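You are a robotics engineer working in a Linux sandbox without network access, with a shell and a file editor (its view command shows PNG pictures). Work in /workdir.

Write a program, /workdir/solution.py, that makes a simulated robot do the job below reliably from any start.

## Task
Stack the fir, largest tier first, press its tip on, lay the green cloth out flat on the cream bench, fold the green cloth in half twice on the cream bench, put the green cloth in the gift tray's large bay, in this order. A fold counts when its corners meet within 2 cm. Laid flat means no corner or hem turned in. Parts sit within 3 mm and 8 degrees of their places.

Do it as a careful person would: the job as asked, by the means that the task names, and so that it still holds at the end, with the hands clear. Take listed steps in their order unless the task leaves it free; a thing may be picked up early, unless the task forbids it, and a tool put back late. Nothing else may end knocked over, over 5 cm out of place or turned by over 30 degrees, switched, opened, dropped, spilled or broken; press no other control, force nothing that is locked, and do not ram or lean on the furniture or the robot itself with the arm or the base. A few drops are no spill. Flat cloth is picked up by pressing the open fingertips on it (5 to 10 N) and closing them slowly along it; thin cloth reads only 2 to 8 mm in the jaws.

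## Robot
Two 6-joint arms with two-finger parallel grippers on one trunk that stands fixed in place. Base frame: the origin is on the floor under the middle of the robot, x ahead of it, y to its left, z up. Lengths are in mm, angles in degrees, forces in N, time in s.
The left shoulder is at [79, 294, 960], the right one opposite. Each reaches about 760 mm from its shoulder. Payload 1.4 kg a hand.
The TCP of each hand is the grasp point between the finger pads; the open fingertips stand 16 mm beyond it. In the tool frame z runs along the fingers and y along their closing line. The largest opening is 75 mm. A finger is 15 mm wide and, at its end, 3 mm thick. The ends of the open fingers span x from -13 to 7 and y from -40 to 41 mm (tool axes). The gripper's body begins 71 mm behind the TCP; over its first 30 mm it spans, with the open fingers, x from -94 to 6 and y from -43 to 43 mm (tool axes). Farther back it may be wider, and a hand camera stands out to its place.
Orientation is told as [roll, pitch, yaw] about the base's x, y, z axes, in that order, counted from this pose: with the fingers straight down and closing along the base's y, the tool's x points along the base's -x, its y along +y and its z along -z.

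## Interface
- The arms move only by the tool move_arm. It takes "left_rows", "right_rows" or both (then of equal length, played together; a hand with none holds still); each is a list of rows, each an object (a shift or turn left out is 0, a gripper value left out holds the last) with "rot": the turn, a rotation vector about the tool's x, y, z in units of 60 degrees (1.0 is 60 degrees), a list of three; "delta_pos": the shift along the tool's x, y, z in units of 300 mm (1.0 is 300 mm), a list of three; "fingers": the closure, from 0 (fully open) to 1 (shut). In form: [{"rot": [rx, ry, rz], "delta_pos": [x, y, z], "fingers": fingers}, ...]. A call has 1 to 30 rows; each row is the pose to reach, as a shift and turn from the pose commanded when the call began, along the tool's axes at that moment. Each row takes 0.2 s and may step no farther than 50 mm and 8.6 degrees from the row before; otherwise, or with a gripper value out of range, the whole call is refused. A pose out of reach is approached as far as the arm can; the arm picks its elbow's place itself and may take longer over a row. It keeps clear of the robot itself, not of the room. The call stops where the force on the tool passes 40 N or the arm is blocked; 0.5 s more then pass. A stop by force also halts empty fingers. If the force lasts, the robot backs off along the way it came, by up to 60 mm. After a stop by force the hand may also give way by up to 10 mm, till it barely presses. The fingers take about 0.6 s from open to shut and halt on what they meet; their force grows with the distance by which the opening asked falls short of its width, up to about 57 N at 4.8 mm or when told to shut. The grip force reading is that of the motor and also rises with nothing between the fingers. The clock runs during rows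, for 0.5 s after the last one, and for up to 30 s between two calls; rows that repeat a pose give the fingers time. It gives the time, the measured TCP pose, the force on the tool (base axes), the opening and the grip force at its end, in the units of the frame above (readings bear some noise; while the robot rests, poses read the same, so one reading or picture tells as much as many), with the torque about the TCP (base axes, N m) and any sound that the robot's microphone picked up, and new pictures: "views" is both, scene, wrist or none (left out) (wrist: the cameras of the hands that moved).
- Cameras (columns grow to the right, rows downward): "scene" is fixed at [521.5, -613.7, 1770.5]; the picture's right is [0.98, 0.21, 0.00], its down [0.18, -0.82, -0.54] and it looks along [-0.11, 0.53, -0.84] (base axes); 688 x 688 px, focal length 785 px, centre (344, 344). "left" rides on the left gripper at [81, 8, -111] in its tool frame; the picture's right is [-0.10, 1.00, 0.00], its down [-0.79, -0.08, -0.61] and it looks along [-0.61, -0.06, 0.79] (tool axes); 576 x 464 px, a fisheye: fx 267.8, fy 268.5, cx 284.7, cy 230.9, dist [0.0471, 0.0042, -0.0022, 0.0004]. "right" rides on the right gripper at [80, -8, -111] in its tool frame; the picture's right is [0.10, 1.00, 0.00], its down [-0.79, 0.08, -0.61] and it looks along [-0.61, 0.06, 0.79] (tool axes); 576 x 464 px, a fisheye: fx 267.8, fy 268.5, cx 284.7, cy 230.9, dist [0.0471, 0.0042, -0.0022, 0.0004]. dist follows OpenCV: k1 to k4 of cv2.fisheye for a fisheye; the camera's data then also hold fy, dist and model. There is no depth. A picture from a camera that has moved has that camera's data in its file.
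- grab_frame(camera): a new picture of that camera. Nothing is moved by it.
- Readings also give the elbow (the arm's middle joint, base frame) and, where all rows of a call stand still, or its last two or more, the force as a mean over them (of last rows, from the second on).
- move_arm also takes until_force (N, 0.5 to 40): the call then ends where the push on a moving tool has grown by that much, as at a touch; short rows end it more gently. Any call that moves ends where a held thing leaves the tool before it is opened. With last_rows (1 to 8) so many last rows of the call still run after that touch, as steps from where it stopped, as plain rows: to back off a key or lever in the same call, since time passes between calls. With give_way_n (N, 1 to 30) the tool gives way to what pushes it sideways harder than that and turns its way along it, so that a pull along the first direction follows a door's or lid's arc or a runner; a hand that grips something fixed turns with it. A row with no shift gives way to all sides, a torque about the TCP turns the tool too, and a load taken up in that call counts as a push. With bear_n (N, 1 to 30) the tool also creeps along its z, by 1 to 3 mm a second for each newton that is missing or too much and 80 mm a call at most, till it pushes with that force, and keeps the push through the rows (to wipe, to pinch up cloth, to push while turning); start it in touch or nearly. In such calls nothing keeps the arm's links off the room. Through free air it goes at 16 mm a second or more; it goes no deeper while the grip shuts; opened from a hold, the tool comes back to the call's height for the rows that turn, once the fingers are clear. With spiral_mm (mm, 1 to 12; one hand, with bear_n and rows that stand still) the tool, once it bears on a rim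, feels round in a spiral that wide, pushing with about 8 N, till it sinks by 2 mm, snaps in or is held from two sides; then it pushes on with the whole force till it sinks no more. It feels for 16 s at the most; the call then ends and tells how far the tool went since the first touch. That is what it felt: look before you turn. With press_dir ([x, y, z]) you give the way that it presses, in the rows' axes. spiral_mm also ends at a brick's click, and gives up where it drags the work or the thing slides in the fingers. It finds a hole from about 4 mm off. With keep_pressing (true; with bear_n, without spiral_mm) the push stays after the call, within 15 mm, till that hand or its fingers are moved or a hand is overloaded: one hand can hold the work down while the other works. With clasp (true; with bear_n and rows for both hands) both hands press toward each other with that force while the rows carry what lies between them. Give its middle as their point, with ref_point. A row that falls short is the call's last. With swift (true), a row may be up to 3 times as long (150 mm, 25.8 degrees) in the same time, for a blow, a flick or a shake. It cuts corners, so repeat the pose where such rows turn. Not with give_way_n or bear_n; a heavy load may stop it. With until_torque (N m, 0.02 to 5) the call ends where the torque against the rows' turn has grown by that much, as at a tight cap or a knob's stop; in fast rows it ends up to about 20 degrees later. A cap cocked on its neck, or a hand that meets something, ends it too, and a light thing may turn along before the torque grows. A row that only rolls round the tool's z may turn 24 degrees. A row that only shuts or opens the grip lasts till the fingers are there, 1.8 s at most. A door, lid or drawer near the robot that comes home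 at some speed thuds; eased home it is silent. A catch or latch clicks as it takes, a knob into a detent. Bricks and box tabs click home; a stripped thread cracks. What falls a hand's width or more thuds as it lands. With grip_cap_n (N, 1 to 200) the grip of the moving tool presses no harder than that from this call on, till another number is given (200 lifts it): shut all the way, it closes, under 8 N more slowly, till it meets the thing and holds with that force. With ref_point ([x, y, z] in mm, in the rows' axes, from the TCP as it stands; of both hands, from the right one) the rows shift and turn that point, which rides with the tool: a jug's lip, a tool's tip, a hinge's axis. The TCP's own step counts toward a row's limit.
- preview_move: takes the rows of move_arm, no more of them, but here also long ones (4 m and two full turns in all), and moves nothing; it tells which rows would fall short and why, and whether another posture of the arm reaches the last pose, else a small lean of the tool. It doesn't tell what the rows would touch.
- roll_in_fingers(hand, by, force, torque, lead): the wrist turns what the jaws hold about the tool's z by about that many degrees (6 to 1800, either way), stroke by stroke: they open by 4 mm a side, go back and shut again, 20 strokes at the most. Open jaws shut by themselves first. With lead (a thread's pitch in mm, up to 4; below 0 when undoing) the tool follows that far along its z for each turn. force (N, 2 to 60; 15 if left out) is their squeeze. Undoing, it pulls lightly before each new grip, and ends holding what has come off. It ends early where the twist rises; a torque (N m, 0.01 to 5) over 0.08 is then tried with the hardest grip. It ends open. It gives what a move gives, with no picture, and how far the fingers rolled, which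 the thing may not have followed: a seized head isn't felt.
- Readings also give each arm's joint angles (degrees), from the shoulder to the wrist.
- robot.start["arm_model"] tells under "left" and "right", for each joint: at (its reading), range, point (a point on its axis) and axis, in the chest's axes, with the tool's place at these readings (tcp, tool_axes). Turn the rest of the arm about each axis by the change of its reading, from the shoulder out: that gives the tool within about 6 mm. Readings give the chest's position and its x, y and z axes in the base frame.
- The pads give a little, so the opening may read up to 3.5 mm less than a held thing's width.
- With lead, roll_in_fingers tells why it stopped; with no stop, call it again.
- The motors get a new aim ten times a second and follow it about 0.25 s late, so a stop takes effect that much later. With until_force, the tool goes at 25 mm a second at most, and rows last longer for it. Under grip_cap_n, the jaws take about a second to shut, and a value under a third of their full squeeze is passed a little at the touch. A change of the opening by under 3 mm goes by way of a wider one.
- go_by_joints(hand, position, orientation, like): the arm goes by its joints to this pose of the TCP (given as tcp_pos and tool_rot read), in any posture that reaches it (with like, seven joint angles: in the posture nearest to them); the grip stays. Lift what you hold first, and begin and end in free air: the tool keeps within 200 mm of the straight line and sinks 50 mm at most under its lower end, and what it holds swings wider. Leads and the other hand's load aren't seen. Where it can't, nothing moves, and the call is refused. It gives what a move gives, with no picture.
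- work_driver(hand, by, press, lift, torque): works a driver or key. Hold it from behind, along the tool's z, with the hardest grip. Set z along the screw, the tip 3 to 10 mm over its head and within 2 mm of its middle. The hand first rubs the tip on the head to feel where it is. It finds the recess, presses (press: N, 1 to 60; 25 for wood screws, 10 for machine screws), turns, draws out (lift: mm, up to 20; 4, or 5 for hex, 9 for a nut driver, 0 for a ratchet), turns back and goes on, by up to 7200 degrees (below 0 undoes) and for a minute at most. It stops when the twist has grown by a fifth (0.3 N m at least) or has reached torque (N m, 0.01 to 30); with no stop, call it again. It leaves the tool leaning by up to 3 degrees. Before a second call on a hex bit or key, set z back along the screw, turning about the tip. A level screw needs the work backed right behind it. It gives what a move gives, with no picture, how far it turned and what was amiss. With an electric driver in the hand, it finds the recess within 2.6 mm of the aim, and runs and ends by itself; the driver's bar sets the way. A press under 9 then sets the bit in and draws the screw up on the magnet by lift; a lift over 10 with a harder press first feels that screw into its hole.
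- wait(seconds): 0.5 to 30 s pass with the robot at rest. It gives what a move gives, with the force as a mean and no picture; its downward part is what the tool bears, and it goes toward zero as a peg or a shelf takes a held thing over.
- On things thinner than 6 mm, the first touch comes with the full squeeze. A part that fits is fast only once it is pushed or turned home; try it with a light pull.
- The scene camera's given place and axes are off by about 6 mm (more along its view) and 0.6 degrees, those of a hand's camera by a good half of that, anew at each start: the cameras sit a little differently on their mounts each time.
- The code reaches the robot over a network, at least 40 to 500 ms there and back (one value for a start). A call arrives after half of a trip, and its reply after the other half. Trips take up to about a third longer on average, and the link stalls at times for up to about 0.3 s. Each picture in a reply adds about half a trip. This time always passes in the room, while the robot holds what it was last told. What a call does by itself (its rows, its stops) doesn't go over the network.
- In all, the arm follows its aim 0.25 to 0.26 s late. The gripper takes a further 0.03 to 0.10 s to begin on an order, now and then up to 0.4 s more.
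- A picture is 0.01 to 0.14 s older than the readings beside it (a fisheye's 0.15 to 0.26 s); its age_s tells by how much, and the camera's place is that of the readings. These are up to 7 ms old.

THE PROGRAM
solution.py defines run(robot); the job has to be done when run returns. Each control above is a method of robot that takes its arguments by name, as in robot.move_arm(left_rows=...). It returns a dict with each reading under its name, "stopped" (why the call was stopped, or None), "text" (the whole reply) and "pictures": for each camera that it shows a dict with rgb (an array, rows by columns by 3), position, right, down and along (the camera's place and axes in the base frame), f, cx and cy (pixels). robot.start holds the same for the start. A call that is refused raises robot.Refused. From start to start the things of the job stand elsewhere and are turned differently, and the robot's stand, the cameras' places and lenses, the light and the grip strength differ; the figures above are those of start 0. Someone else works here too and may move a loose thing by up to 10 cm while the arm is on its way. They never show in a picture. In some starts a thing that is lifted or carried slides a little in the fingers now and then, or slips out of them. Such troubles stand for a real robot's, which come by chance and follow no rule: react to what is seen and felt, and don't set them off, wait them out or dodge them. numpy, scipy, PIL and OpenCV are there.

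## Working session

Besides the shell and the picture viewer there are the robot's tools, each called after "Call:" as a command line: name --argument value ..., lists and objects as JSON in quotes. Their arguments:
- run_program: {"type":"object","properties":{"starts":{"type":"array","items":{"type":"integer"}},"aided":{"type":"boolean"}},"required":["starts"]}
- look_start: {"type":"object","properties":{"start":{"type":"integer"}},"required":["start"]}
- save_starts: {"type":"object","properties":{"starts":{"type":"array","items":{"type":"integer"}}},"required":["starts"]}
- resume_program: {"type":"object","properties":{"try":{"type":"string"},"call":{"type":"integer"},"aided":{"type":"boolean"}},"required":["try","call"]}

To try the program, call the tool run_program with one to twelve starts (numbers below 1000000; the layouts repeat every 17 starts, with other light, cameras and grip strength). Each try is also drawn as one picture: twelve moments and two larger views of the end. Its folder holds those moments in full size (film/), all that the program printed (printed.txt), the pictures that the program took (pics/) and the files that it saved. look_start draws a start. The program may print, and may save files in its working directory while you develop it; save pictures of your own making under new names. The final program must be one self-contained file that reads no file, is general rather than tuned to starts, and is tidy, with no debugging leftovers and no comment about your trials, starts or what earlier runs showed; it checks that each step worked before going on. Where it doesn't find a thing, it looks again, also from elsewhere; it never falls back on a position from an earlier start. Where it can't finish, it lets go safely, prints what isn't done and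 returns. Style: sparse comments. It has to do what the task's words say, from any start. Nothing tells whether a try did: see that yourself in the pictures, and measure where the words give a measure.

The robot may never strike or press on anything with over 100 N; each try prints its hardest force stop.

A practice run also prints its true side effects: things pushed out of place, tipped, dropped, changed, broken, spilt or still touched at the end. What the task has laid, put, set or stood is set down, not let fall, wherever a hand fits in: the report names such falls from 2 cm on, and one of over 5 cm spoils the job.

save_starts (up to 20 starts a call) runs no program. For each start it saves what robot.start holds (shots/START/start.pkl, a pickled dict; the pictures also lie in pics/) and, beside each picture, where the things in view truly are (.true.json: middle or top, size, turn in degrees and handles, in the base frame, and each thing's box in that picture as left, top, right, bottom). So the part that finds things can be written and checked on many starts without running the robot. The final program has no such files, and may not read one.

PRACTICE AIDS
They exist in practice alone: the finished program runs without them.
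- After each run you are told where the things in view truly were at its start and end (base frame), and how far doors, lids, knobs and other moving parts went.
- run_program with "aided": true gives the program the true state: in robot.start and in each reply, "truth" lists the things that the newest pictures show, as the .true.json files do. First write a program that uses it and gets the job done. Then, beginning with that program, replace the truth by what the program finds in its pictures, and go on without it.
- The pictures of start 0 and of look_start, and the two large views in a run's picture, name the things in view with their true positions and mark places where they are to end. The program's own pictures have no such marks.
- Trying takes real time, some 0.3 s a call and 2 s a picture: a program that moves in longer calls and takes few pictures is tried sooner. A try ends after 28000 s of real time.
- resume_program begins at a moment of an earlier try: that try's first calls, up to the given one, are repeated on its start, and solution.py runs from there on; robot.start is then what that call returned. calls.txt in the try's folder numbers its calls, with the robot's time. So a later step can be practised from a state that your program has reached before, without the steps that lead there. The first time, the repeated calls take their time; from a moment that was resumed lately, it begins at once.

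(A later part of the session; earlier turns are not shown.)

```bash
cd /workdir; cat dev/build.sh; dev/build.sh final; wc solution.py; sed -n 1,620p solution.py
```

```text
#!/bin/bash
cd /workdir
if [ "$1" = final ]; then cat src/[a-z]_*.py | grep -v '#dev$' > solution.py
else cat src/[a-z]_*.py "$@" dev/devtail.py > solution.py; fi
python3 -m py_compile solution.py && wc -l solution.py; date
2276 solution.py
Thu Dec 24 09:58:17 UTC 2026
  2276  14897 117637 solution.py
"""Stack the fir, then flatten and fold the cloth and pack it into the gift tray.

Lengths are in mm and angles in degrees. A hand's pose is the point between
its fingertips and its rotation matrix.
"""
import copy
import itertools

import cv2
import numpy as np
from scipy.ndimage import gaussian_filter1d, map_coordinates, maximum_filter1d
from scipy.optimize import least_squares, linear_sum_assignment
from scipy.spatial.distance import cdist
from scipy.spatial.transform import Rotation

BENCH_Z = 740.0
BENCH_SIZE = np.array([580.0, 900.0])
BENCH_SLAB = 25.0
TRAY_SIZE = np.array([336.0, 236.0])
TRAY_RIM_Z = BENCH_Z + 30
TRAY_FLOOR_Z = BENCH_Z + 5
BAY_CENTRE = np.array([50.0, 0.0])
BAY_SIZE = 224.0
SMALL_BAY = np.array([-115.0, 0.0]), np.array([94.0, BAY_SIZE])

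UP = np.array([0.0, 0.0, 1.0])
DOWN = np.diag([-1.0, 1.0, -1.0])


class Failed(Exception):
    """A step that could not be done."""


# ---------------------------------------------------------------- geometry

def norm(v):
    return np.linalg.norm(v, axis=-1)


def unit(v):
    v = np.asarray(v, float)
    return v / np.maximum(norm(v), 1e-9)[..., None]


def dot(a, b):
    return (a * b).sum(-1)


def perp(v):
    return np.stack([-v[..., 1], v[..., 0]], -1)


def bearing(v):
    v = np.asarray(v)
    return np.degrees(np.arctan2(v[..., 1], v[..., 0]))


def heading(angle):
    return np.stack([np.cos(np.radians(angle)), np.sin(np.radians(angle))], -1)


def angle_between(a, b):
    return np.degrees(np.arccos(np.clip(a @ b, -1, 1)))


def wrap(angle, period=360):
    return (angle + period / 2) % period - period / 2


def at(xy, z):
    xy = np.asarray(xy, float)[..., :2]
    return np.concatenate([xy, np.broadcast_to(z, xy.shape[:-1])[..., None]], -1)


def turn(vector):
    return cv2.Rodrigues(np.radians(np.asarray(vector, float)))[0]


def turn_of(R):
    return Rotation.from_matrix(R).as_rotvec(degrees=True)


def attitude(yaw, lean):
    """Jaws level; with a positive lean the fingers point along the yaw."""
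    return turn([0, 0, yaw]) @ turn([0, -lean, 0]) @ DOWN


def place(frame, points):
    """Points given in a planar frame (x, y, yaw), in the room."""
    points, u = np.asarray(points, float), heading(frame[2])
    return np.asarray(frame[:2]) + points[..., :1] * u + points[..., 1:2] * perp(u)


def local(frame, points):
    d, u = np.asarray(points, float)[..., :2] - frame[:2], heading(frame[2])
    return np.stack([d @ u, d @ perp(u)], -1)


def ahead(frame, distance):
    return np.array([*place(frame, [distance, 0]), frame[2]])


def box(size):
    return np.array([[-1, -1], [1, -1], [1, 1], [-1, 1]]) * np.asarray(size) / 2


def along(a, b, step, margin=0.0):
    a, b = np.asarray(a, float), np.asarray(b, float)
    length = norm(b - a)
    return a + np.linspace(margin, length - margin, max(2, int(length / step)))[:, None] * unit(b - a)


def sides(polygon, step, margin):
    """Points on a counter-clockwise polygon, with their inward normals."""
    points, inward = [], []
    for a, b in zip(polygon, np.roll(polygon, -1, 0)):
        points.append(along(a, b, step, margin))
        inward.append(np.tile(perp(unit(b - a)), (len(points[-1]), 1)))
    return np.vstack(points), np.vstack(inward)


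# ------------------------------------------------------------------ vision

class View:
    """A picture with its camera."""

    def __init__(self, picture):
        self.rgb = np.asarray(picture['rgb'], np.float32)
        self.t = np.array(picture['position'], float)
        self.R = Rotation.from_matrix([picture[k] for k in ('right', 'down', 'along')]).as_matrix().T
        self.f = np.array([picture['f'], picture.get('fy', picture['f'])])
        self.c = np.array([picture['cx'], picture['cy']])
        self.lens = picture.get('dist') if picture.get('model') == 'fisheye' else None
        soft = cv2.GaussianBlur(self.rgb, (0, 0), 0.7)
        self.red, self.grey = 2 * soft[..., 0] - soft[..., 1], soft.mean(2)
        tint = (soft[..., 1] + 1) / (soft[..., 0] + 1)
        pale = (self.grey >= np.percentile(self.grey, 70)) & (np.abs(tint - 0.98) < 0.09)
        balanced = soft[..., 0] * (np.median(tint[pale]) if pale.any() else 1)
        self.green = (soft[..., 1] - balanced) / (soft[..., 1] + balanced + 20)
        self.blind = np.ones(self.grey.shape, bool)
        self.blind[2:-2, 2:-2] = False
        if self.lens is not None:
            v, u = np.indices(self.grey.shape)
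            self.blind |= np.hypot(u - self.c[0], v - self.c[1]) > 1.07 * self.f[0]

    def posed(self, t, R):
        view = copy.copy(self)
        view.t, view.R = t, R
        return view

    def moved(self, twist, pivot):
        R = turn(twist[3:6])
        return self.posed(pivot + twist[:3] + R @ (self.t - pivot), R @ self.R)

    def bend(self, angle):
        return angle * (1 + sum(k * angle ** (2 * i + 2) for i, k in enumerate(self.lens)))

    def project(self, points):
        q = (np.asarray(points, float) - self.t) @ self.R
        if self.lens is None:
            return self.c + self.f * q[..., :2] / np.maximum(q[..., 2:], 1)
        angle = np.minimum(np.arctan2(norm(q[..., :2]), q[..., 2]), 1.6)
        return self.c + self.f * unit(q[..., :2]) * self.bend(angle)[..., None]

    def rays(self, pixels):
        q = (np.asarray(pixels, float) - self.c) / self.f
        if self.lens is not None:
            angles = np.linspace(0, 1.5, 300)
            q = unit(q) * np.tan(np.interp(norm(q), self.bend(angles), angles))[..., None]
        return unit(at(q, 1.0)) @ self.R.T

    def cast(self, pixels, z):
        rays = self.rays(pixels)
        return (self.t + rays * ((z - self.t[2]) / np.minimum(rays[..., 2:], -1e-3)))[..., :2]

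    def sample(self, image, points):
        return pick(image, self.project(points))

    def normals(self, points, inward):
        """Picture normals of level edges, toward the side that inward names."""
        pixels = self.project(points)
        n = perp(unit(self.project(points + at(perp(inward), 0.0)) - pixels))
        return n * np.sign(((self.project(points + at(inward, 0.0)) - pixels) * n).sum(1))[:, None]


def pick(image, pixels):
    where = [pixels[..., 1], pixels[..., 0]]
    if image.dtype == bool:
        return map_coordinates(image.view(np.uint8), where, order=0, mode='nearest') > 0
    return map_coordinates(image, where, order=1, mode='nearest')


def grid(low, high, step):
    return np.stack(np.meshgrid(*(np.arange(a, b, step) for a, b in zip(low, high)), indexing='ij'), -1)


def scan_edges(image, blind, pixels, normals, reach, contrast, apart):
    """Rising edges along each normal, with no far stronger one so many pixels apart: their offsets and weights from 0 to 1."""
    s = np.arange(-np.ceil(reach + apart) - 2, np.ceil(reach + apart) + 2.1, 0.5)
    line = pixels[:, None] + s[:, None] * normals[:, None]
    profile = sum(pick(image, line + k * perp(normals)[:, None]) for k in (-1, 0, 1)) / 3
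    hidden = pick(blind, line)
    rise = profile[:, 4:] - profile[:, :-4]
    a, b, c = rise[:, :-2], rise[:, 1:-1], rise[:, 2:]
    peak = (b >= a) & (b > c) & (b > contrast / 3) & ~hidden[:, :-6] & ~hidden[:, 6:]
    peak &= b > 0.75 * maximum_filter1d(b, 4 * apart + 1)
    offsets = s[3:-3] + 0.25 * np.clip((a - c) / np.minimum(a - 2 * b + c, -1e-9), -1, 1)
    return offsets, peak * np.minimum(b / contrast, 1)


def fit_edges(image, blind, draw, cov, contrast, noise=1.0, apart=0):
    """Fit a model's outline to a picture, starting from zero parameters with covariance cov.

    draw(x) gives the outline's pixels and its normals toward the brighter side.
    Returns x, the information that the picture gave, and which points were matched.
    """
    def linearise(x):
        pixels, normals = draw(x)
        steps = [((draw(x + e)[0] - pixels) * normals).sum(1) for e in np.eye(len(x)) * 0.05]
        return pixels, normals, np.array(steps).T / 0.05

    rng = np.random.default_rng(0)
    prior = np.linalg.inv(cov)
    x, spread = np.zeros(len(cov)), 1.5 * cov
    for _ in range(12):
        pixels, normals, J = linearise(x)
        shown = ~pick(blind, pixels)
        if shown.sum() < 4:
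            return x, np.zeros_like(cov), np.zeros(len(pixels), bool)
        width = np.median(np.sqrt(((J @ spread) * J).sum(1))[shown])
        if width < 0.8:
            break
        offsets, weights = scan_edges(image, blind, pixels, normals, min(4 * width + 3, 80), contrast, apart)
        blur = max(2.0, 0.8 * width)
        score = cv2.GaussianBlur(weights, (2 * int(3 * blur) + 1, 1), blur) * blur * 2.5
        score = np.pad(np.minimum(score, 1), ((0, 0), (1, 1)))
        tries = rng.multivariate_normal(np.zeros(len(x)), spread, 1500)
        index = np.clip(np.rint(2 * tries @ J.T).astype(int) + score.shape[1] // 2, 0, score.shape[1] - 1)
        merit = score[np.arange(len(J)), index].sum(1) - 0.15 * (((x + tries) @ prior) * (x + tries)).sum(1)
        best = tries[np.argsort(merit)[-60:]]
        x, spread = x + best.mean(0), 0.9 * np.atleast_2d(np.cov(best.T)) + 0.12 * spread
    for reach in (3.0, 2.0, 1.5, 1.2):
        pixels, normals, J = linearise(x)
        offsets, weights = scan_edges(image, blind, pixels, normals, 1.5 * reach, contrast, apart)
        weights = weights * np.exp(-(offsets / reach) ** 2)
        rows, nearest = np.arange(len(J)), weights.argmax(1)
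        offset, weight = offsets[rows, nearest], weights[rows, nearest]
        info = J.T @ (J * weight[:, None]) / noise ** 2
        x = x + np.linalg.solve(info + prior, J.T @ (weight * offset) / noise ** 2 - prior @ x)
    return x, info, weight > 0.2


def tray_walls(step):
    """Points on the middle of the tray's walls and divider, with their normals."""
    points, normals = sides(box(TRAY_SIZE - 6), step, 10)
    x = BAY_CENTRE[0] - BAY_SIZE / 2 - 3
    divider = along([x, -BAY_SIZE / 2], [x, BAY_SIZE / 2], step, 8)
    return np.vstack([points, divider]), np.vstack([normals, np.tile([1.0, 0.0], (len(divider), 1))])


def bench_edges(bench, eye):
    """Points on the slab's edges that an eye (given in the bench's frame) sees, with the directions toward their brighter side."""
    points, inward = sides(box(BENCH_SIZE), 16, 10)
    lower = np.flatnonzero(dot(points - eye, inward) > 200)[::2]
    points, inward = place(bench, points), place([0, 0, bench[2]], inward)
    return np.vstack([at(points, BENCH_Z), at(points[lower], BENCH_Z - BENCH_SLAB)]), np.vstack([inward, inward[lower]])


def tray_edges(tray, eye):
    """The same for those edges of the tray's rim that face the eye."""
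    walls, normals = tray_walls(10)
    normals = normals * np.where(dot(walls - eye, normals) > 0, 1, -1)[:, None]
    return at(place(tray, walls - 3 * normals), TRAY_RIM_Z), place([0, 0, tray[2]], normals)


def tray_foot(tray, eye):
    """The same for the lower edges of its outer walls, which from close by could be taken for the rim."""
    points, inward = sides(box(TRAY_SIZE - 1.3), 10, 10)
    facing = dot(points - eye, inward) > 15
    return at(place(tray, points[facing]), BENCH_Z), place([0, 0, tray[2]], -inward[facing])


def room_edges(view, bench, tray):
    """A function that gives, for frames near these, the edges of bench and tray that face a view."""
    bench_eye, tray_eye = local(bench, view.t), local(tray, view.t)
    points = local(tray, bench_edges(bench, bench_eye)[0])
    over = points + (tray_eye - points) * (TRAY_RIM_Z - BENCH_Z) / (view.t[2] - BENCH_Z)
    clear = (np.abs(over) > TRAY_SIZE / 2 + 15).any(1)
    return lambda bench, tray: [np.vstack([a[clear], b]) for a, b in zip(bench_edges(bench, bench_eye), tray_edges(tray, tray_eye))]


def search_outline(view, points, bright, z, yaws, bench=None):
    """The planar frames at which an outline, brighter toward its normals, fits best; on the bench, if given."""
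    step, low = 2.0, np.array([0.0, -800.0])
    room = at(grid(low, [1100, 800], step), z)
    plan = cv2.GaussianBlur(np.log(view.sample(view.grey, room) + 15), (0, 0), 0.8)
    usable = ~view.sample(view.blind, room)
    if bench is not None:
        usable &= (np.abs(local(bench, room)) < BENCH_SIZE / 2 + 60).all(-1)
    slope = np.stack(np.gradient(plan), -1) * usable[..., None]
    slope = (slope / (norm(slope)[..., None] + 0.04)).astype(np.float32)
    found, frames = [], []
    for yaw in yaws:
        cells = np.rint(place([0, 0, yaw], points) / step).astype(int)
        corner = cells.min(0)
        pattern = np.zeros((*(cells.max(0) - corner + 1), 2), np.float32)
        pattern[tuple((cells - corner).T)] = place([0, 0, yaw], bright)
        scores = cv2.matchTemplate(slope, pattern, cv2.TM_CCORR)
        for _ in range(4):
            _, score, _, spot = cv2.minMaxLoc(scores)
            found.append((score, *(low + (np.array(spot[::-1]) - corner) * step), yaw))
            cv2.circle(scores, spot, 12, 0, -1)
    for _, *frame in sorted(found, reverse=True):
        if all(norm(other[:2] - frame[:2]) > 24 for other in frames):
            frames.append(np.array(frame))
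    return frames[:4]


def find_tray(view, bench):
    """The tray's frame in a view whose pose is known, or None."""
    def fit(tray):
        def draw(x):
            edge, bright = tray_edges(tray + x, local(tray, view.t))
            return view.project(edge), view.normals(edge, bright)

        x, _, matched = fit_edges(view.grey, view.blind, draw, np.diag([9.0, 9.0, 0.6]), 25)
        return matched.mean(), 1 - pick(view.blind, draw(x)[0]).mean(), tray + x

    walls, normals = tray_walls(3)
    trays = search_outline(view, np.vstack([walls - 3 * normals, walls + 3 * normals]),
                           np.vstack([normals, -normals]), TRAY_RIM_Z, np.arange(-30, 30.1, 1.5), bench)
    matched, shown, tray = max(map(fit, trays), key=lambda option: option[0])
    return tray if matched > max(0.5, 0.75 * shown) else None


def fit_room(view, frames, edges, cov):
    """Fit a camera's pose and some frames to their edges. Returns the matched and the shown share, the view and the frames."""
    def draw(x):
        trial = view.moved(x, view.t)
        edge, bright = edges(*(frames + x[6:].reshape(-1, 3)))
        return trial.project(edge), trial.normals(edge, bright)

    x, _, matched = fit_edges(np.sqrt(view.grey), view.blind, draw, cov, 1.1, apart=5)
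    return matched.mean(), 1 - pick(view.blind, draw(x)[0]).mean(), view.moved(x, view.t), *(frames + x[6:].reshape(-1, 3))


def find_room(view):
    """The scene camera's corrected pose and the frames of the bench and the tray, or None."""
    def doubts(frames, points, spread):
        """The covariance of camera and frames, given that some points already lie within a few pixels of their places."""
        def pixels(x):
            return view.moved(x, view.t).project(points(*(frames + x[6:].reshape(-1, 3)))).ravel()

        cov = np.diag(np.square([7, 7, 7, 0.5, 0.5, 0.5] + [12, 12, 0.7] * len(frames)))
        cov[:3, :3] += 15 ** 2 * np.outer(view.R[:, 2], view.R[:, 2])
        J = np.array([pixels(e) - pixels(0 * e) for e in np.eye(len(cov))]).T / spread
        return np.linalg.inv(np.linalg.inv(cov) + 2 * J.T @ J / len(J))

    def fit_bench(bench, spread):
        return fit_room(view, [bench], lambda frame: bench_edges(frame, local(bench, view.t)),
                        doubts([bench], lambda frame: at(frame, BENCH_Z), spread))

    points, inward = sides(box(BENCH_SIZE), 4, 10)
    benches = search_outline(view, np.vstack([points + k * inward for k in range(-8, 9, 2)]),
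                             np.tile(inward, (9, 1)), BENCH_Z, np.arange(-10, 10.1, 1.0))
    fits = [fit_bench(bench, spread) for bench in benches for spread in (2, 4, 7)]
    for matched, shown, view, bench in sorted(fits, key=lambda fit: fit[1] - 2 * fit[0])[:4]:
        tray = find_tray(view, bench) if matched > max(0.25, 0.7 * shown) else None
        if tray is not None:
            fits = [fit_room(view, [bench, tray], room_edges(view, bench, tray),
                             doubts([bench, tray], lambda _, frame: at(frame, BENCH_Z), spread)) for spread in (0.5, 1, 1.5, 2, 3)]
            return max(fits, key=lambda fit: fit[0])[2:]
    return None


# -------------------------------------------------------------------- arms

SHOULDER = {'left': np.array([60.0, 300.0, 960.0]), 'right': np.array([60.0, -300.0, 960.0])}
UPPER_ARM, FOREARM, ELBOW_KINK, WRIST_LINK = 264.0, 252.2, 13.76, 74.0
JOINT_RANGE = np.array([[-140, 140], [-60, 112], [27, 165], [-85, 85], [8, 172], [-114, 114]], float)
TCP = np.array([0.0, 0.0, -16.0])
WRIST = np.array([-44.0, 0.0, -182.4])
STIFFNESS = np.array([400.0, 400.0, 400.0, 20.0, 15.0, 10.0]) * 1000  # N mm a radian
FRICTION = 0.4
PLATFORM = (np.array([-20.0, 0.0, 0.0]), np.array([360.0, 860.0]), 793.0, 853.0)


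def solve_arm(side, p, R):
    """Joint angles for poses; out of reach shows as an elbow below its range."""
    x, y, z = np.moveaxis(R, -1, 0)
    w = p + R @ WRIST - SHOULDER[side]
    out = at(unit(w[..., :2]), 0.0)
    pitch = np.degrees(np.arctan2(dot(z, out), z[..., 2])) % 360
    link = heading(pitch)
    span = np.stack([w[..., 2], norm(w[..., :2]) - 20], -1) - WRIST_LINK * link
    c = (dot(span, span) - UPPER_ARM ** 2 - FOREARM ** 2) / (2 * UPPER_ARM * FOREARM)
    bend = np.degrees(np.arccos(np.clip(c, -1, 1)))
    lift = bearing(span) - bearing([UPPER_ARM, 0] + FOREARM * heading(bend))
    axis = link[..., 1:] * UP - link[..., :1] * out
    return np.stack([bearing(w), lift, bend + ELBOW_KINK - 100 * np.maximum(c - 1, 0), pitch - lift - bend - ELBOW_KINK,
                     np.degrees(np.arccos(dot(z[..., :2], perp(out)))),
                     np.degrees(np.arctan2(dot(y, axis), -dot(x, axis)))], -1)


def pose_arm(side, q):
    """A point on each joint's axis, the axes, and the hand's pose."""
    plane = turn([0, 0, q[0]])
    shoulder = SHOULDER[side] + 20 * plane[:, 0]
    elbow = shoulder + plane @ turn([0, q[1], 0]) @ UP * UPPER_ARM
    wrist = elbow + plane @ turn([0, q[1] + q[2] - ELBOW_KINK, 0]) @ UP * FOREARM
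    link = plane @ turn([0, q[1] + q[2] + q[3] - 180, 0])
    centre = wrist - WRIST_LINK * link[:, 2]
    R = link @ turn([90 - q[4], 0, 0]) @ turn([0, 0, -q[5]]) @ DOWN
    points = np.array([SHOULDER[side], shoulder, elbow, wrist, centre, centre])
    axes = np.array([UP, plane[:, 1], plane[:, 1], plane[:, 1], link[:, 0], R[:, 2]])
    return points, axes, (centre - R @ WRIST, R)


def slack(side, p, R):
    """How far the joints are from their ends. The elbow counts half, as it turns fast near full stretch."""
    q = solve_arm(side, p, R)
    return (np.minimum(q - JOINT_RANGE[:, 0], JOINT_RANGE[:, 1] - q) * [1, 1, 0.5, 1, 1, 1]).min(-1)


def lowest_corner(R):
    """From a hand's point to the corner on which its leaning fingertips touch down."""
    return R[:, 0] * (-13 if R[2, 0] > 0 else 6)


def hand_balls(p, R, gap):
    """The gripper and its camera as spheres (x, y, z, radius)."""
    finger = np.array([[3, 2, -2, 2], [-3, 2, -2, 2], [3, 3, -15, 3], [-13, 3, -16, 3], [3, 5, -30, 5],
                       [-25, 4, -33, 4], [0, 9, -52, 9], [-40, 4, -46, 4], [-60, 4, -55, 4],
                       [-76, 4, -60, 4], [-90, 4, -64, 4], [-3, 14, -80, 14], [-30, 14, -80, 14]], float)
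    finger[:, 1] += gap / 2
    body = [[x, y, -102, 20] for x in (-12, -44, -76) for y in (-25, 25)]
    body += [[-44, 0, -135, 38], [-44, 0, -182, 36], [25, 0, -140, 10], [55, 0, -135, 12], [93, 0, -142, 24]]
    balls = np.vstack([finger, finger * [1, -1, 1, 1], body])
    return np.column_stack([p + balls[:, :3] @ R.T, balls[:, 3]])


def link_balls(side, p, R):
    """The arm as spheres: first its mount and upper arm (eight), then forearm and wrist."""
    (mount, shoulder, elbow, wrist, centre, _), axes, _ = pose_arm(side, solve_arm(side, p, R))
    kink = np.cross(unit(wrist - elbow), axes[2]) * 45
    points = [mount - 70 * UP, *np.linspace(shoulder, elbow, 7), *np.linspace(elbow + kink, wrist, 7),
              centre + 55 * axes[4]]
    return np.column_stack([points, np.full(len(points), 44.0)])


def arm_balls(side, p, R, gap):
    return np.vstack([hand_balls(p, R, gap), link_balls(side, p, R)])


def lowest(balls):
    return (balls[:, 2] - balls[:, 3]).min()


def ball_gap(a, b):
    return (cdist(a[:, :3], b[:, :3]) - a[:, None, 3] - b[:, 3]).min()


def block_gap(balls, block):
    frame, size, low, high = block
    d = np.column_stack([np.abs(local(frame, balls)) - size / 2,
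                         np.abs(balls[:, 2] - (low + high) / 2) - (high - low) / 2])
    return (norm(np.maximum(d, 0)) + np.minimum(d.max(1), 0) - balls[:, 3]).min()


def tray_gap(balls, tray):
    spots = local(tray, balls)
    outside = np.abs(spots) - TRAY_SIZE / 2
    hollows = [(size / 2 - np.abs(spots - centre)).min(1) for centre, size in ((BAY_CENTRE, BAY_SIZE), SMALL_BAY)]
    level = np.max([norm(np.maximum(outside, 0)) + np.minimum(outside.max(1), 0), *hollows], 0)
    d = np.column_stack([level, balls[:, 2] - TRAY_RIM_Z])
    return (norm(np.maximum(d, 0)) + np.minimum(d.max(1), 0) - balls[:, 3]).min()


def pillar_gap(balls, centre, radius, top):
    d = np.column_stack([norm(balls[:, :2] - centre) - radius, balls[:, 2] - top])
    return (norm(np.maximum(d, 0)) + np.minimum(d.max(1), 0) - balls[:, 3]).min()


def screened(eye, points, balls):
    """Which points the spheres hide from the eye."""
    d, rays = balls[:, :3] - eye, unit(points - eye)
    depth = rays @ d.T
    return ((depth > 0) & ((d * d).sum(1) - depth ** 2 < (balls[:, 3] + 12) ** 2)).any(-1)


class Hand:
    """One arm: its readings, its last aim, and what the pictures told of its true pose."""

    # Spread of six joint zeros, two tilts and three shifts of the mount.
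    FIXED = np.square([1.5, 1.5, 1.5, 2.5, 2.5, 4.5, 1.0, 1.3, 10, 10, 6])
    POSTURAL = np.square([0.3, 0.4, 0.4, 0.7, 0.7, 0.5, 0, 0, 1.5, 1.5, 1.5])
    PLAY = np.square([0.04, 0.04, 0.04, 0.15, 0.15, 0.15, 0, 0, 0.2, 0.2, 0.2])
    POSTURE_SCALE = np.array([25, 25, 30, 35, 25, 60])

    def __init__(self, side, reply):
        self.side = side
        self.read(reply)
        self.aim = self.reading
        self.gap = self.width
        self.fixes, self.fix_weights, self.bias = [], None, np.zeros(6)
        self.tip_pixels = [], []
        self.adrift = True
        self.load = 0.0

    def read(self, reply):
        R = Rotation.from_euler('xyz', reply[self.side + '_tool_rot'], degrees=True).as_matrix() @ DOWN
        self.reading = np.array(reply[self.side + '_tcp_pos']) - R @ TCP, R
        self.width = reply[self.side + '_grip_width']
        self.torque = np.array(reply[self.side + '_ft_torque'])
        self.force = np.array(reply.get(self.side + '_mean force', reply[self.side + '_wrist_force']))

    def posture(self, p, R):
        """The joint angles, and how each source of error moves the hand."""
        q = solve_arm(self.side, p, R)
        points, axes, _ = pose_arm(self.side, q)
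        points, axes = np.vstack([points, points[0], points[0]]), np.vstack([axes, np.eye(3)[:2]])
        return q, np.vstack([np.hstack([np.radians(np.cross(axes, p - points)), axes]), np.eye(6)[:3]]).T

    def kernel(self, a, b):
        near = np.exp(-0.5 * norm((a[0] - b[0]) / self.POSTURE_SCALE) ** 2)
        return (a[1] * (self.FIXED + near * self.POSTURAL)) @ b[1].T

    def error(self, p, R):
        """Mean and covariance of the twist from a read pose to the true one (a Gaussian process)."""
        here = self.posture(p, R)
        cov = self.kernel(here, here) + (here[1] * self.PLAY) @ here[1].T
        if not self.fixes:
            return np.zeros(6), cov
        cross = np.hstack([self.kernel(here, fix) for fix in self.fixes])
        gain = cross @ self.fix_weights
        return gain @ np.concatenate([fix[2] for fix in self.fixes]), cov - gain @ cross.T

    def learn(self, twist, cov, afresh):
        q, J = self.posture(*self.reading)
        if afresh:
            self.fixes = [fix for fix in self.fixes if norm((fix[0] - q) / self.POSTURE_SCALE) > 1.5]
        self.fixes = self.fixes[-59:] + [(q, J, twist, cov + (J * self.PLAY) @ J.T)]
        K = np.block([[self.kernel(a, b) + (a[3] if a is b else 0) for b in self.fixes] for a in self.fixes])
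        self.fix_weights = np.linalg.inv(K)
        self.bias = self.error(*self.reading)[0]

    def truly(self, p, R):
        twist = self.error(p, R)[0]
        return p + twist[:3], turn(twist[3:]) @ R

    def as_read(self, p, R):
        read = p, R
        for _ in range(3):
            twist = self.error(*read)[0]
            read = p - twist[:3], turn(-twist[3:]) @ R
        return read

    def roughly(self, p, R):
        """As read, by the latest error alone."""
        return p - self.bias[:3], turn(-self.bias[3:]) @ R

    def compliance(self, p, R):
        """The twist by which the soft joints yield to a newton along each axis, at a pose as read."""
        J = self.posture(p, R)[1][:, :6]
        return np.degrees(J) / STIFFNESS @ np.degrees(J[:3]).T

    def pushing(self, p, R, force, sliding=0.0):
        """The pose to aim at so that the soft joints press down with a force at this one, sliding in a direction."""
        twist = self.compliance(*self.as_read(p, R)) @ (FRICTION * sliding - UP) * force
        return p + twist[:3], turn(twist[3:]) @ R

    def reaches(self, p, R):
        return slack(self.side, *self.as_read(p, R)) > 0

    @property
    def pose(self):
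        return self.truly(*self.reading)

    @property
    def balls(self):
        return arm_balls(self.side, *self.pose, self.width)

    def eye(self, picture):
        """The hand's picture, its camera placed as the fingertips in it show."""
        view, (p, R) = View(picture), self.reading
        weight, pull = 1e-3 * np.eye(3), np.zeros(3)
        for tip, pixels in zip(np.array([[5.2, -39.8, 0], [5.2, 39.8, 0]]) @ R.T + p, self.tip_pixels):
            pixel = find_fingertip(view, view.project(tip)) if self.width > 74 else None
            if pixel is not None:
                pixels.append(pixel)
            if pixels:
                ray = view.rays(np.median(pixels, 0))
                across = np.eye(3) - np.outer(ray, ray)
                weight, pull = weight + across, pull + across @ (tip - view.t)
        view.t = view.t + np.linalg.solve(weight, pull)
        half = self.width / 2
        shape = np.array([[10, half + 7, 3], [14, half + 24, -62], [14, 52, -90], [5, 45, -130], [0, 35, -190]])
        mask = np.zeros(view.blind.shape, np.uint8)
        cv2.fillPoly(mask, [np.int32(view.project(np.vstack([shape, shape[::-1] * [1, -1, 1]]) @ R.T + p))], 1)
        view.gripper = mask > 0
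        return view


def find_fingertip(view, pixel):
    """The apex of the dark finger near a pixel, if it stands against a plain bright ground."""
    u, v = np.int32(pixel) - 16
    patch = cv2.resize(view.rgb[v:v + 32, u:u + 32].max(2), None, fx=4, fy=4)
    ground = np.percentile(patch[:16], 5)
    _, labels = cv2.connectedComponents(np.uint8(patch < (ground + patch.min()) / 2))
    if ground < 70 or not labels[-1].any():
        return None
    rows, columns = np.nonzero(labels == np.bincount(labels[-1][labels[-1] > 0]).argmax())
    if np.ptp(columns[rows <= rows.min() + 16]) > 44:
        return None
    return np.array([columns[rows <= rows.min() + 4].mean(), rows.min()]) / 4 - 0.375 + [u, v]


# ------------------------------------------------------- moving and looking

class Cell:
```

```bash
cd /workdir; sed -n 620,1130p solution.py
```

```text
class Cell:
    """The robot and what it knows of the bench."""

    def __init__(self, robot):
        self.robot = robot
        self.left, self.right = Hand('left', robot.start), Hand('right', robot.start)
        self.hands = self.left, self.right
        self.camera = View(robot.start['pictures']['scene'])
        self.bench = self.tray = self.post = None
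        self.parts = {}
        self.heard = ''

    def other(self, hand):
        return self.right if hand is self.left else self.left

    def drive(self, tracks, **options):
        """Play rows of (position, rotation, gap), given as read. Tells whether they ran to the end."""
        views = options.pop('views', None)
        # A picture is older than its readings, so the arms rest before it.
        count = max(len(track) for track in tracks.values()) + 2 * bool(views)
        for first in range(0, count, 30):
            rows = {}
            for hand, track in tracks.items():
                p0, R0 = hand.aim
                track = (track + track[-1:] * count)[first:min(first + 30, count)]
                rows[hand.side + '_rows'] = [
                    {'delta_pos': (R0.T @ (p + R @ TCP - p0 - R0 @ TCP) / 300).tolist(),
                     'rot': (turn_of(R0.T @ R) / 60).tolist(),
                     'fingers': float(np.clip(1 - gap / 75, 0, 1))} for p, R, gap in track]
                hand.aim, hand.gap = track[-1][:2], track[-1][2]
            if views and first + 30 >= count:
                options['views'] = views
            self.reply = self.robot.move_arm(**rows, **options)
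            self.heard += self.reply.get('heard', '')
            cut = bool(self.reply['stopped']) or 'out of reach' in self.reply['text']
            for hand in self.hands:
                hand.read(self.reply)
                if hand in tracks and cut:
                    hand.aim, hand.adrift = hand.reading, True
            if cut:
                return False
        return True

    def follow(self, ways, step=30.0, swing=7.0, rest=0, **options):
        """Move hands together through true poses (position, rotation[, gap]) on straight lines."""
        knots = {}
        for hand, way in ways.items():
            knots[hand] = [(*hand.aim, hand.gap)]
            for p, R, *gap in way:
                knots[hand].append((*hand.as_read(p, R), gap[0] if gap else knots[hand][-1][2]))
        tracks = {hand: [] for hand in ways}
        for legs in zip(*(zip(k, k[1:]) for k in knots.values())):
            rows = max(max(norm(b[0] - a[0]) / step, norm(turn_of(a[1].T @ b[1])) / swing) for a, b in legs)
            for track, (a, b) in zip(tracks.values(), legs):
                for t in np.linspace(0, 1, max(1, int(np.ceil(rows - 0.1))) + 1)[1:]:
                    track.append((a[0] + t * (b[0] - a[0]), a[1] @ turn(t * turn_of(a[1].T @ b[1])),
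                                  a[2] + t * (b[2] - a[2])))
        return self.drive({hand: track + track[-1:] * rest for hand, track in tracks.items()}, **options)

    def glide(self, hand, *pose, **options):
        return self.follow({hand: [pose]}, **options)

    def grip(self, hand, gap, **options):
        return self.drive({hand: [(*hand.aim, gap)] * 2}, **options)

    def clearance(self, hand, p, R, gap, without=None, alone=False):
        """The room that an arm has at a pose, the bench's top aside."""
        links, balls = link_balls(hand.side, p, R), hand_balls(p, R, gap)
        if hand.load:
            balls = np.vstack([balls, [[*at(p[:2] + hand.load * heading(a), p[2]), 2] for a in range(0, 360, 45)]])
        # The robot guards its own body by the pose that it reads.
        read = np.column_stack([p - hand.bias[:3] + (balls[:, :3] - p) @ turn(hand.bias[3:]), balls[:, 3]])
        gaps = [block_gap(balls, PLATFORM) - 5, block_gap(read, PLATFORM) - 12, ball_gap(balls, links[:8])]
        balls = np.vstack([balls, links[4:]])
        if not alone:
            gaps.append(ball_gap(balls, arm_balls(self.other(hand).side, *self.other(hand).reading, 75)))
        if self.bench is not None:
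            gaps.append(BENCH_SIZE[0] / 2 - (local(self.bench, balls)[:, 0] + balls[:, 3]).max())
            gaps.append(tray_gap(balls, self.tray))
        pillars = [(centre, part.radius, BENCH_Z + part.height) for part, centre in self.parts.items()]
        if self.post is not None:
            pillars += [(self.post, *size) for size in FIR_ENVELOPE]
        return min(gaps + [pillar_gap(balls, *pillar) for pillar in pillars if pillar[0] is not without])

    def route(self, hand, p, R, gap):
        """Read poses on a way by the joints, arching as high and wide as it must."""
        start, goal = solve_arm(hand.side, *hand.aim), solve_arm(hand.side, *hand.as_read(p, R))
        t, rng = np.linspace(0, 1, 61)[:, None], np.random.default_rng(0)
        ramp = np.clip(np.minimum(t, 1 - t) * 4, 0, 1)
        rise = np.array([0, -1, 0, 1, 0, 0])
        detours = [(arch * rise, arch * rise) for arch in (0, 6, 12, 20, 30, 42)]
        detours += list(rng.uniform(5, 35, (70, 2, 1)) * rise + rng.normal(0, [12, 5, 18, 8, 15, 20], (70, 2, 6)))
        best = None
        for rank, (first, last) in enumerate(detours):
            s = np.clip((t - 0.17) / 0.66, 0, 1) if rank else t
            qs = start + s * (goal - start) + ramp * (first + s * (last - first))
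            qs[1:-1] = np.clip(qs[1:-1], *(JOINT_RANGE + [-2, 2]).T)
            poses = [pose_arm(hand.side, q)[2] for q in qs]
            room = np.array([min(self.clearance(hand, *pose, max(gap, hand.width)),
                                 lowest(hand_balls(*pose, 75)) - BENCH_Z - 15) for pose in poses[::2]])
            ends = np.minimum(np.where(t[::2, 0] < 0.5, room[0], room[-1]) - 3, 25)
            lack = min((room - ends - ramp[::2, 0] * (25 - ends)).min(), 0)
            if best is None or lack > best[0] + 1:
                best = lack, poses
            if best[0] >= -1 - 0.05 * rank:
                break
        return best[1]

    def travel(self, hand, p, R, gap=None, step=42.0, again=True, **options):
        """Go through free air to a true pose."""
        gap = hand.gap if gap is None else gap
        if hand.adrift:
            self.restate_aim(hand)
        poses = [hand.aim] + self.route(hand, p, R, gap)[1:]
        joints = np.abs(np.diff([solve_arm(hand.side, *pose) for pose in poses], axis=0)).max(1)
        cost = np.cumsum([0] + [max(norm(b[0] - a[0]) / step, norm(turn_of(a[1].T @ b[1])) / 8, q / 10, 1e-6)
                                for a, b, q in zip(poses, poses[1:], joints)])
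        track = []
        for mark in np.interp(np.linspace(0, cost[-1], int(cost[-1]) + 2)[1:], cost, np.arange(len(cost))):
            i = min(int(mark), len(poses) - 2)
            (pa, Ra), (pb, Rb), t = poses[i], poses[i + 1], mark - i
            track.append((pa + t * (pb - pa), Ra @ turn(t * turn_of(Ra.T @ Rb)), gap))
        return (self.drive({hand: track + track[-1:]}, **options)
                or again and not hand.load and self.travel(hand, p, R, gap, step / 2, False, **options))

    def restate_aim(self, hand):
        """Rows count from the last commanded pose, which is known only roughly after a move was cut short."""
        q = np.clip(solve_arm(hand.side, *hand.aim), *JOINT_RANGE.T)
        p, R = pose_arm(hand.side, q)[2]
        try:
            self.reply = self.robot.go_by_joints(
                hand=hand.side, position=(p + R @ TCP).tolist(),
                orientation=Rotation.from_matrix(R @ DOWN).as_euler('xyz', degrees=True).tolist())
        except self.robot.Refused:
            return
        hand.read(self.reply)
        hand.adrift = bool(self.reply['stopped'])
        hand.aim = hand.reading if hand.adrift else (p, R)

    def hide_robot(self, view, hands):
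        """Mark what the platform and these arms cover in a view."""
        view = view.posed(view.t, view.R)
        shape = view.blind.shape
        rays = view.rays(grid([1.5, 1.5], shape, 4)[..., ::-1])
        hidden = screened(view.t, view.t + rays, np.vstack([hand.balls for hand in hands]))
        frame, size, low, high = PLATFORM
        ends = [(at(frame[:2] + k * (size / 2 + 6), z) - view.t) / (rays + 1e-9) for k, z in ((-1, low), (1, high))]
        hidden |= np.maximum(np.minimum(*ends).max(-1), 0) < np.maximum(*ends).min(-1)
        view.blind = view.blind | (cv2.resize(np.uint8(hidden), shape[::-1], interpolation=cv2.INTER_NEAREST) > 0)
        return view

    def picture(self, camera):
        """The picture that came with the last move, else a new one."""
        picture = self.reply['pictures'].pop(camera, None)
        return picture or self.robot.grab_frame(camera=camera)['pictures'][camera]

    def glance(self, hand):
        """The hand's view, placed by the edges of bench and tray; view.hand is the hand's true pose."""
        view, (p, R) = hand.eye(self.picture(hand.side)), hand.reading
        twist, cov = hand.error(p, R)
        view.blind = self.hide_robot(view.moved(twist, p), [self.other(hand)]).blind
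        points, inward = map(np.vstack, zip(room_edges(view, self.bench, self.tray)(self.bench, self.tray),
                                            tray_foot(self.tray, local(self.tray, view.t))))
        blind = view.blind | view.gripper | (cv2.dilate(np.uint8(view.green > 0.15), np.ones((7, 7))) > 0)

        def draw(x):
            trial = view.moved(twist + x, p)
            return trial.project(points), trial.normals(points, inward)

        for doubt in (0, 1):
            cov = cov + doubt * np.diag(np.square([10, 10, 10, 1.5, 1.5, 1.5]))
            x, info, matched = fit_edges(view.grey, blind, draw, cov, 25, noise=1.5)
            shown = (~pick(blind, draw(x)[0])).sum()
            found = matched.sum() >= max(15 + 25 * doubt, (0.55 + 0.2 * doubt) * shown)
            if found:
                break
        if not found:
            x = np.zeros(6)
        else:
            own = np.linalg.inv(info + 1e-4 * np.eye(6))
            hand.learn(twist + x + own @ np.linalg.solve(cov, x), own, afresh=doubt)
        view = view.moved(twist + x, p)
        view.hand = p + (twist + x)[:3], turn((twist + x)[3:]) @ R
        return view

    def stand_aside(self, hand, points):
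        """Take an arm out of the scene camera's view of some points."""
        def hidden(balls):
            return screened(self.camera.t, points, balls).mean()

        outward, here = np.sign(SHOULDER[hand.side][1]), hand.pose[0]
        options = []
        for swing in (-25, 0, 25, 50, 75):
            for radius, z, lean in ((215, 985.0, 8), (300, 985.0, 8), (330, 1150.0, 40)):
                p = at(SHOULDER[hand.side][:2] + radius * heading(outward * swing), z)
                R = attitude(outward * swing, lean)
                options.append((hidden(arm_balls(hand.side, p, R, 75)) + 1e-6 * norm(p - here) - 1e-5 * min(swing, 0), p, R))
        least, p, R = min(options, key=lambda option: option[0])
        if hidden(hand.balls) > least:
            self.travel(hand, p, R)

    def make_way(self, hand):
        """Draw an arm back over its own side."""
        outward = np.sign(SHOULDER[hand.side][1])
        p = hand.pose[0]
        if outward * p[1] < 270 or p[2] < 950:
            self.travel(hand, at(SHOULDER[hand.side][:2] + 215 * heading(outward * 25), 985.0), attitude(outward * 25, 8))

    def overlook(self, points):
        """The scene camera's view, with the arms clear of some points."""
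        for hand in self.hands:
            self.stand_aside(hand, points)
        self.reply = {'pictures': {}}
        view = View(self.picture('scene')).posed(self.camera.t, self.camera.R)
        return self.hide_robot(view, self.hands)

    def peer(self, spot):
        """The nearer hand's view straight down at a spot."""
        hand = self.left if spot[1] > 0 else self.right
        self.warm_up(hand)
        self.make_way(self.other(hand))
        radial = bearing(spot[:2] - SHOULDER[hand.side][:2])
        for short, twist in itertools.product((0, 60, -60, 130, 200, 300, 400), (0, 50, -50, 95, -95)):
            R = attitude(radial + twist, bearing([360, short * heading(twist)[0]]) - 16)
            p = at(spot[:2] - short * heading(radial), BENCH_Z + 360) - R @ [100, 0, -127]
            if slack(hand.side, *hand.roughly(p, R)) > 5 and self.clearance(hand, p, R, 75) > 20:
                self.travel(hand, p, R, 75, views='wrist')
                break
        view = self.glance(hand)
        view.blind = view.blind | view.gripper
        return view

    def bench_points(self):
        return at(place(self.bench, grid(-BENCH_SIZE / 2 + 20, BENCH_SIZE / 2, 45).reshape(-1, 2)), BENCH_Z)

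    def on_bench(self, points, margin=0.0):
        return (np.abs(local(self.bench, points)) < BENCH_SIZE / 2 - margin).all(-1)

    def off_tray(self, points):
        return (np.abs(local(self.tray, points)) - TRAY_SIZE / 2).max(-1)

    def learn_room(self):
        """Find bench and tray, and the scene camera's true pose over them."""
        for far in (800, 500, 650):
            room = find_room(self.overlook(at(grid([200, -500], [far, 500], 50).reshape(-1, 2), BENCH_Z)))
            if room:
                break
        else:
            raise Failed('the bench and the tray were not found')
        self.camera, self.bench, self.tray = room

    def note_tray(self, view):
        """Follow the tray, and the fir in it, if the scene camera shows that it has been moved."""
        tray = find_tray(view, self.bench)
        if tray is not None and norm((tray - self.tray) * [1, 1, 3]) > 4:
            self.post = None if self.post is None else place(tray, local(self.tray, self.post))
            self.tray = tray

    def warm_up(self, hand):
        """First fixes of a hand's true pose, from high above."""
        outward = np.sign(SHOULDER[hand.side][1])
        for x, y, z, yaw in ((410, 200, 980, 0), (380, 140, 900, -35), (410, 260, 940, 25), (370, 120, 980, -20)):
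            if len(hand.fixes) >= 2:
                return
            self.make_way(self.other(hand))
            self.travel(hand, np.array([x, outward * y, z + 30.0 * (outward < 0)]), attitude(outward * yaw, 14), 75, views='wrist')
            self.glance(hand)
        if not hand.fixes:
            raise Failed(f'the {hand.side} camera does not see the bench')

    def press(self, poses, force):
        """Lower hands onto what lies at their poses and bear on it. Returns the poses that do so."""
        self.follow({hand: [(p + 7 * UP, R)] for hand, (p, R) in poses.items()}, step=14, rest=2)
        free = {hand: 0.6 * hand.force[2] + np.clip(hand.pose[0][2] - p[2] - 8, 0, 5) for hand, (p, _) in poses.items()}
        aims = {hand: (p + (p - hand.pose[0]) * [0.6, 0.6, 0], R) for hand, (p, R) in poses.items()}
        for _ in range(6):
            self.follow({hand: [hand.pushing(*aims[hand], force)] for hand in poses}, step=5, rest=2)
            if self.reply['stopped']:
                return {hand: (at(p, hand.pose[0][2] + 1), R) for hand, (p, R) in aims.items()}
            lack = {hand: 0.4 * (aims[hand][0][2] - hand.pose[0][2]) + 0.35 * (force + free[hand] - hand.force[2])
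                    for hand in poses}
            if all(abs(depth) < 0.5 + 0.06 * force for depth in lack.values()):
                break
            aims = {hand: (p - lack[hand] * UP, R) for hand, (p, R) in aims.items()}
        return aims


# ----------------------------------------------------------------- the fir

class Part:
    """A turned piece, as rings of (radius, height)."""

    def __init__(self, name, *rings):
        self.name, self.radius, self.height = name, rings[0][0], rings[-1][1]
        circle = heading(np.arange(0, 360, 5))
        self.points = np.vstack([at(radius * circle, z) for radius, z in rings])

    def outline(self, view, base, R=np.eye(3), swell=0.0):
        scale = 1 + swell / self.radius
        pixels = view.project(base + (self.points * [scale, scale, 1]) @ R.T)
        normals = heading(np.arange(0, 360, 10))
        return pixels[(pixels @ normals.T).argmax(0)], normals


TIERS = [Part(name + ' tier', (radius, 0.0), (radius, 6.7), (radius - 9, 17.0)) for name, radius in
         (('largest', 29.0), ('large', 25.7), ('middle', 22.5), ('small', 19.2), ('smallest', 16.0))]
TIP = Part('tip', (13.0, 0.0), (13.0, 10.0), (1.0, 31.0))
FOOT = Part('foot', (42.0, 0.0), (42.0, 14.0))
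POST_RADIUS = 4.0
POST_TOP_Z = TRAY_FLOOR_Z + 128
FIRST_SEAT_Z = TRAY_FLOOR_Z + 35
FIR_ENVELOPE = ((30, FIRST_SEAT_Z + 30), (23, FIRST_SEAT_Z + 62), (16, FIRST_SEAT_Z + 118))


def fit_part(view, part, centre, spread=3.0):
    """Where a part stands on the bench, how much wider it looks than it is, and how well it fits."""
    def draw(x):
        return part.outline(view, at(centre + x[:2], BENCH_Z), swell=x[2])

    x, _, matched = fit_edges(view.red, view.blind, draw, np.diag([spread ** 2, spread ** 2, 4.0]), 12, noise=0.5)
    return centre + x[:2], x[2], matched.mean()


def green_spots(view):
    """Middle and radius of each small round green thing, taken to stand on the bench."""
    spots, green = [], cv2.GaussianBlur(view.green, (0, 0), 1.0)
    # The higher levels part neighbours that touch in the picture; the cloth's squares are too pale for them.
    for level, core in ((0.06, 0.17), (0.14, 0.35), (0.3, 0.37)):
        for contour in cv2.findContours(np.uint8(green > level), cv2.RETR_EXTERNAL, cv2.CHAIN_APPROX_NONE)[0]:
            if len(contour) < 16 or cv2.contourArea(contour) < 30:
                continue
            points = view.cast(contour[:, 0], BENCH_Z + 4)
            away = unit(points.mean(0) - view.t[:2])
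            depth, across = points @ away, points @ perp(away)
            radius = np.ptp(across) / 2
            centre = (depth.min() + radius) * away + (across.min() + radius) * perp(away)
            if not 9 < radius < 38 or np.ptp(depth) > 130 or any(norm(centre - spot) < 15 for spot, _ in spots):
                continue
            fits = [(part, *fit_part(view, part, centre)) for part in TIERS + [TIP] if -9.1 < part.radius - radius < 5]
            part, centre, swell, quality = max(fits, key=lambda fit: fit[3] - 0.1 * abs(fit[2]))
            inside = cv2.fillPoly(np.zeros(green.shape, np.uint8), [contour], 1) > 0
            if quality > 0.6 and np.percentile(green[inside], 85) > core and view.blind[inside].mean() < 0.3:
                spots.append((centre, part.radius + swell + 0.4))
    return spots


def find_foot(view, tray):
    """The middle of the dark red disc in the tray, or None."""
    cells = place(tray, grid(-TRAY_SIZE / 2, TRAY_SIZE / 2, 2.0))
    redness = np.float32(view.sample(view.green, at(cells, TRAY_FLOOR_Z + FOOT.height)))
    redness = np.float32(redness < np.median(redness) - 0.07)
    disc = np.float32(cv2.getStructuringElement(cv2.MORPH_ELLIPSE, (41, 41)))
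    cover = cv2.filter2D(redness, -1, disc / disc.sum(), borderType=cv2.BORDER_CONSTANT)
    if cover.max() < 0.3:
        return None
    centre = cells[np.unravel_index(cover.argmax(), cover.shape)]
    x = fit_edges(view.grey, view.blind, lambda x: FOOT.outline(view, at(centre + x, TRAY_FLOOR_Z)), 9 * np.eye(2), 20)[0]
    return centre + x


def find_post_top(view, guess):
    """The middle of the post's pale end in a hand's view, or None."""
    cells = guess + grid([-16, -16], [16, 16], 0.5)
    plan = np.log(np.maximum(view.sample(view.red, at(cells, POST_TOP_Z)), 0) + 30)
    circle = heading(np.arange(0, 360, 15))
    index = grid([0, 0], plan.shape, 1)[..., None, ::-1]
    drop = pick(plan, index + circle * 2 * (POST_RADIUS - 1.2)) - pick(plan, index + circle * 2 * (POST_RADIUS + 1.2))
    score = np.clip(drop, -0.3, 0.3).mean(-1)
    centre = cells[np.unravel_index(score.argmax(), score.shape)]

    def draw(x):
        rim = at(centre + x[:2] + (POST_RADIUS + x[2]) * circle, POST_TOP_Z)
        return view.project(rim), view.normals(rim, -circle)

    x, _, matched = fit_edges(view.red, view.blind, draw, np.diag([0.5, 0.5, 0.04]), 15, noise=0.5)
    return centre + x[:2] if score.max() > 0.15 and matched.mean() > 0.7 else None


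def stray_blobs(view, known):
    """Small green patches beside some known (part, base): their rough place, and their outline's pixels with a mark where it is cut."""
    covered = np.zeros(view.blind.shape, np.uint8)
    for part, base in known:
        cv2.fillConvexPoly(covered, np.int32(np.rint(part.outline(view, base, swell=2.0)[0])), 1)
    covered = (cv2.dilate(covered, np.ones((5, 5))) > 0) | view.blind
    cut = cv2.dilate(np.uint8(covered), np.ones((5, 5))) > 0
    green = cv2.GaussianBlur(view.green, (0, 0), 1.0)
    peak = cv2.dilate(green, np.ones((9, 9)))
    mask = cv2.morphologyEx(np.uint8((green > np.clip(0.45 * peak, 0.07, 0.16)) & ~covered), cv2.MORPH_OPEN, np.ones((3, 3)))
    blobs = []
    for contour in cv2.findContours(mask, cv2.RETR_EXTERNAL, cv2.CHAIN_APPROX_NONE)[0]:
        points = view.cast(contour[:, 0], BENCH_Z + 18)
        if 200 < area(points) < 6000 and pick(peak, contour[:, 0]).max() > 0.17:
            blobs.append((centroid(points), contour[:, 0], pick(cut, contour[:, 0])))
    return blobs


def fit_fallen(part, sightings):
    """Base and axis of a part that may lie any way up, from its blobs in several views."""
    normals = heading(np.arange(0, 360, 10))
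    extremes = [(pixels @ normals.T).argmax(0) for _, _, pixels, _ in sightings]

    def pose(x):
        R = turn([x[3], x[4], 0])
        return x[:3] - 8 * R[:, 2], R

    def misfit(x):
        return np.concatenate([(dot(part.outline(view, *pose(x))[0] - pixels[k], normals) + x[5])[~cut[k]]
                               for (view, _, pixels, cut), k in zip(sightings, extremes)] + [2 * x[5:]])

    def cost(fit):
        """Outlines hardly tell a tier's top from its bottom; the place of the hole does."""
        base, R = pose(fit.x)
        holes = [view.sample(view.rgb[..., 1] - view.rgb[..., 0], [base + part.height * R[:, 2] * ((view.t - base) @ R[:, 2] > 0)])
                 for view, *_ in sightings]
        return (fit.cost + 5) * (1 if part is TIP else np.mean(np.maximum(holes, 0)) + 10)

    guess = at(np.mean([spot for _, spot, _, _ in sightings], 0), BENCH_Z + 18)
    fits = [least_squares(misfit, [*guess, *tilt * heading(azimuth), 0], loss='cauchy', x_scale=[1, 1, 1, 4, 4, 1], ftol=1e-3)
            for tilt in (20, 100, 165) for azimuth in range(0, 360, 60)]
    # Its shaded underside makes a part seem to lie higher than it does.
    return pose(min(fits, key=cost).x - [0, 0, 2, 0, 0, 0])


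class Fir:
    """Stacks the tiers on the post and presses the tip on."""

    # Leaning back, the gripper's body passes beside the post and the camera looks down it.
    THREADING_LEANS = (-21, -17, -25)
    FETCHING_LEANS = (0, 15, 28, 36, 42, 46, 49)

    def __init__(self, cell):
        self.cell = cell
        self.loose = TIERS + [TIP]
        self.last_seen = {}

    def build(self):
        cell = self.cell
        self.survey(cell.camera)
        seat = FIRST_SEAT_Z
        for part in TIERS + [TIP]:
            for attempt in range(16):
                felt = self.mount(part, seat)
                if felt and self.seen_seated(seat):
                    break
                for hand in cell.hands:
                    if hand.load:
                        hand.load = 0.0
                        self.rescue(part, hand.pose[0][:2])
                if attempt % 3 == 2 and part in cell.parts:
                    self.nudge(part)
                self.survey()
                if attempt % 5 == 3 or part not in cell.parts:
                    self.rescue(part, cell.parts.pop(part, cell.post))
                if part not in cell.parts and (felt or self.seen_seated(seat)):
                    break
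            else:
                raise Failed(f'the {part.name} is not on the fir')
            self.loose.remove(part)
            seat += part.height
        if 'snap' not in cell.heard:
            raise Failed('the tip did not snap onto the post')

    def survey(self, view=None):
        """Find the foot and the loose parts; a hand looks for what the scene camera misses."""
        cell = self.cell
        view = view or cell.overlook(cell.bench_points())
        self.last_seen, cell.parts = self.last_seen | cell.parts, {}
        cell.note_tray(view)
        self.note_foot(view)
        self.note_parts(view)
        cell.warm_up(cell.right)
        for hand, x, y, lean in ((cell.right, 400, -80, 22), (cell.right, 300, -200, 0), (cell.right, 420, -330, 25),
                                 (cell.left, 380, 60, 15), (cell.left, 380, 280, 15)):
            if all(part in cell.parts for part in self.loose) and cell.post is not None:
                break
            cell.warm_up(hand)
            cell.make_way(cell.other(hand))
            p = np.array([x, cell.bench[1] + y, 940.0])
            cell.travel(hand, p, attitude(bearing(p - SHOULDER[hand.side]), lean), 75, views='wrist')
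            view = cell.glance(hand)
            self.note_foot(view)
            self.note_parts(view)
        if cell.post is None:
            raise Failed("the fir's foot was not found")

    def note_foot(self, view):
        if self.cell.post is None:
            self.cell.post = find_foot(view, self.cell.tray)

    def note_parts(self, view, near=None):
        """Tell the loose parts in a view by their size and by where they were. Returns those seen."""
        cell = self.cell
        spots = [(centre, radius) for centre, radius in green_spots(view) if cell.on_bench(centre, -10) and cell.off_tray(centre) > 0
                 and (near is None or norm(centre - near) < 130) and not self.behind_post(view, centre)]
        if not spots:
            return []
        before = self.last_seen | cell.parts
        misfit = np.array([[abs(part.radius - radius) / (3 if norm(before.get(part, 0) - centre) < 20 else 1)
                            for centre, radius in spots] for part in self.loose])
        seen = {self.loose[i]: spots[j][0] for i, j in zip(*linear_sum_assignment(np.minimum(misfit, 3) ** 2))
                if misfit[i, j] < (2.5 if near is None else 1.2)}
        cell.parts = {part: centre for part, centre in cell.parts.items()
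                      if all(norm(centre - other) > 25 for other in seen.values())} | seen
        return list(seen)

    def behind_post(self, view, centre):
        if self.cell.post is None:
            return False
        stack = np.array([[*self.cell.post, FIRST_SEAT_Z + 17 * k, 8] for k in range(7 - len(self.loose))])
        return screened(view.t, at(centre, BENCH_Z + 8), stack)
```

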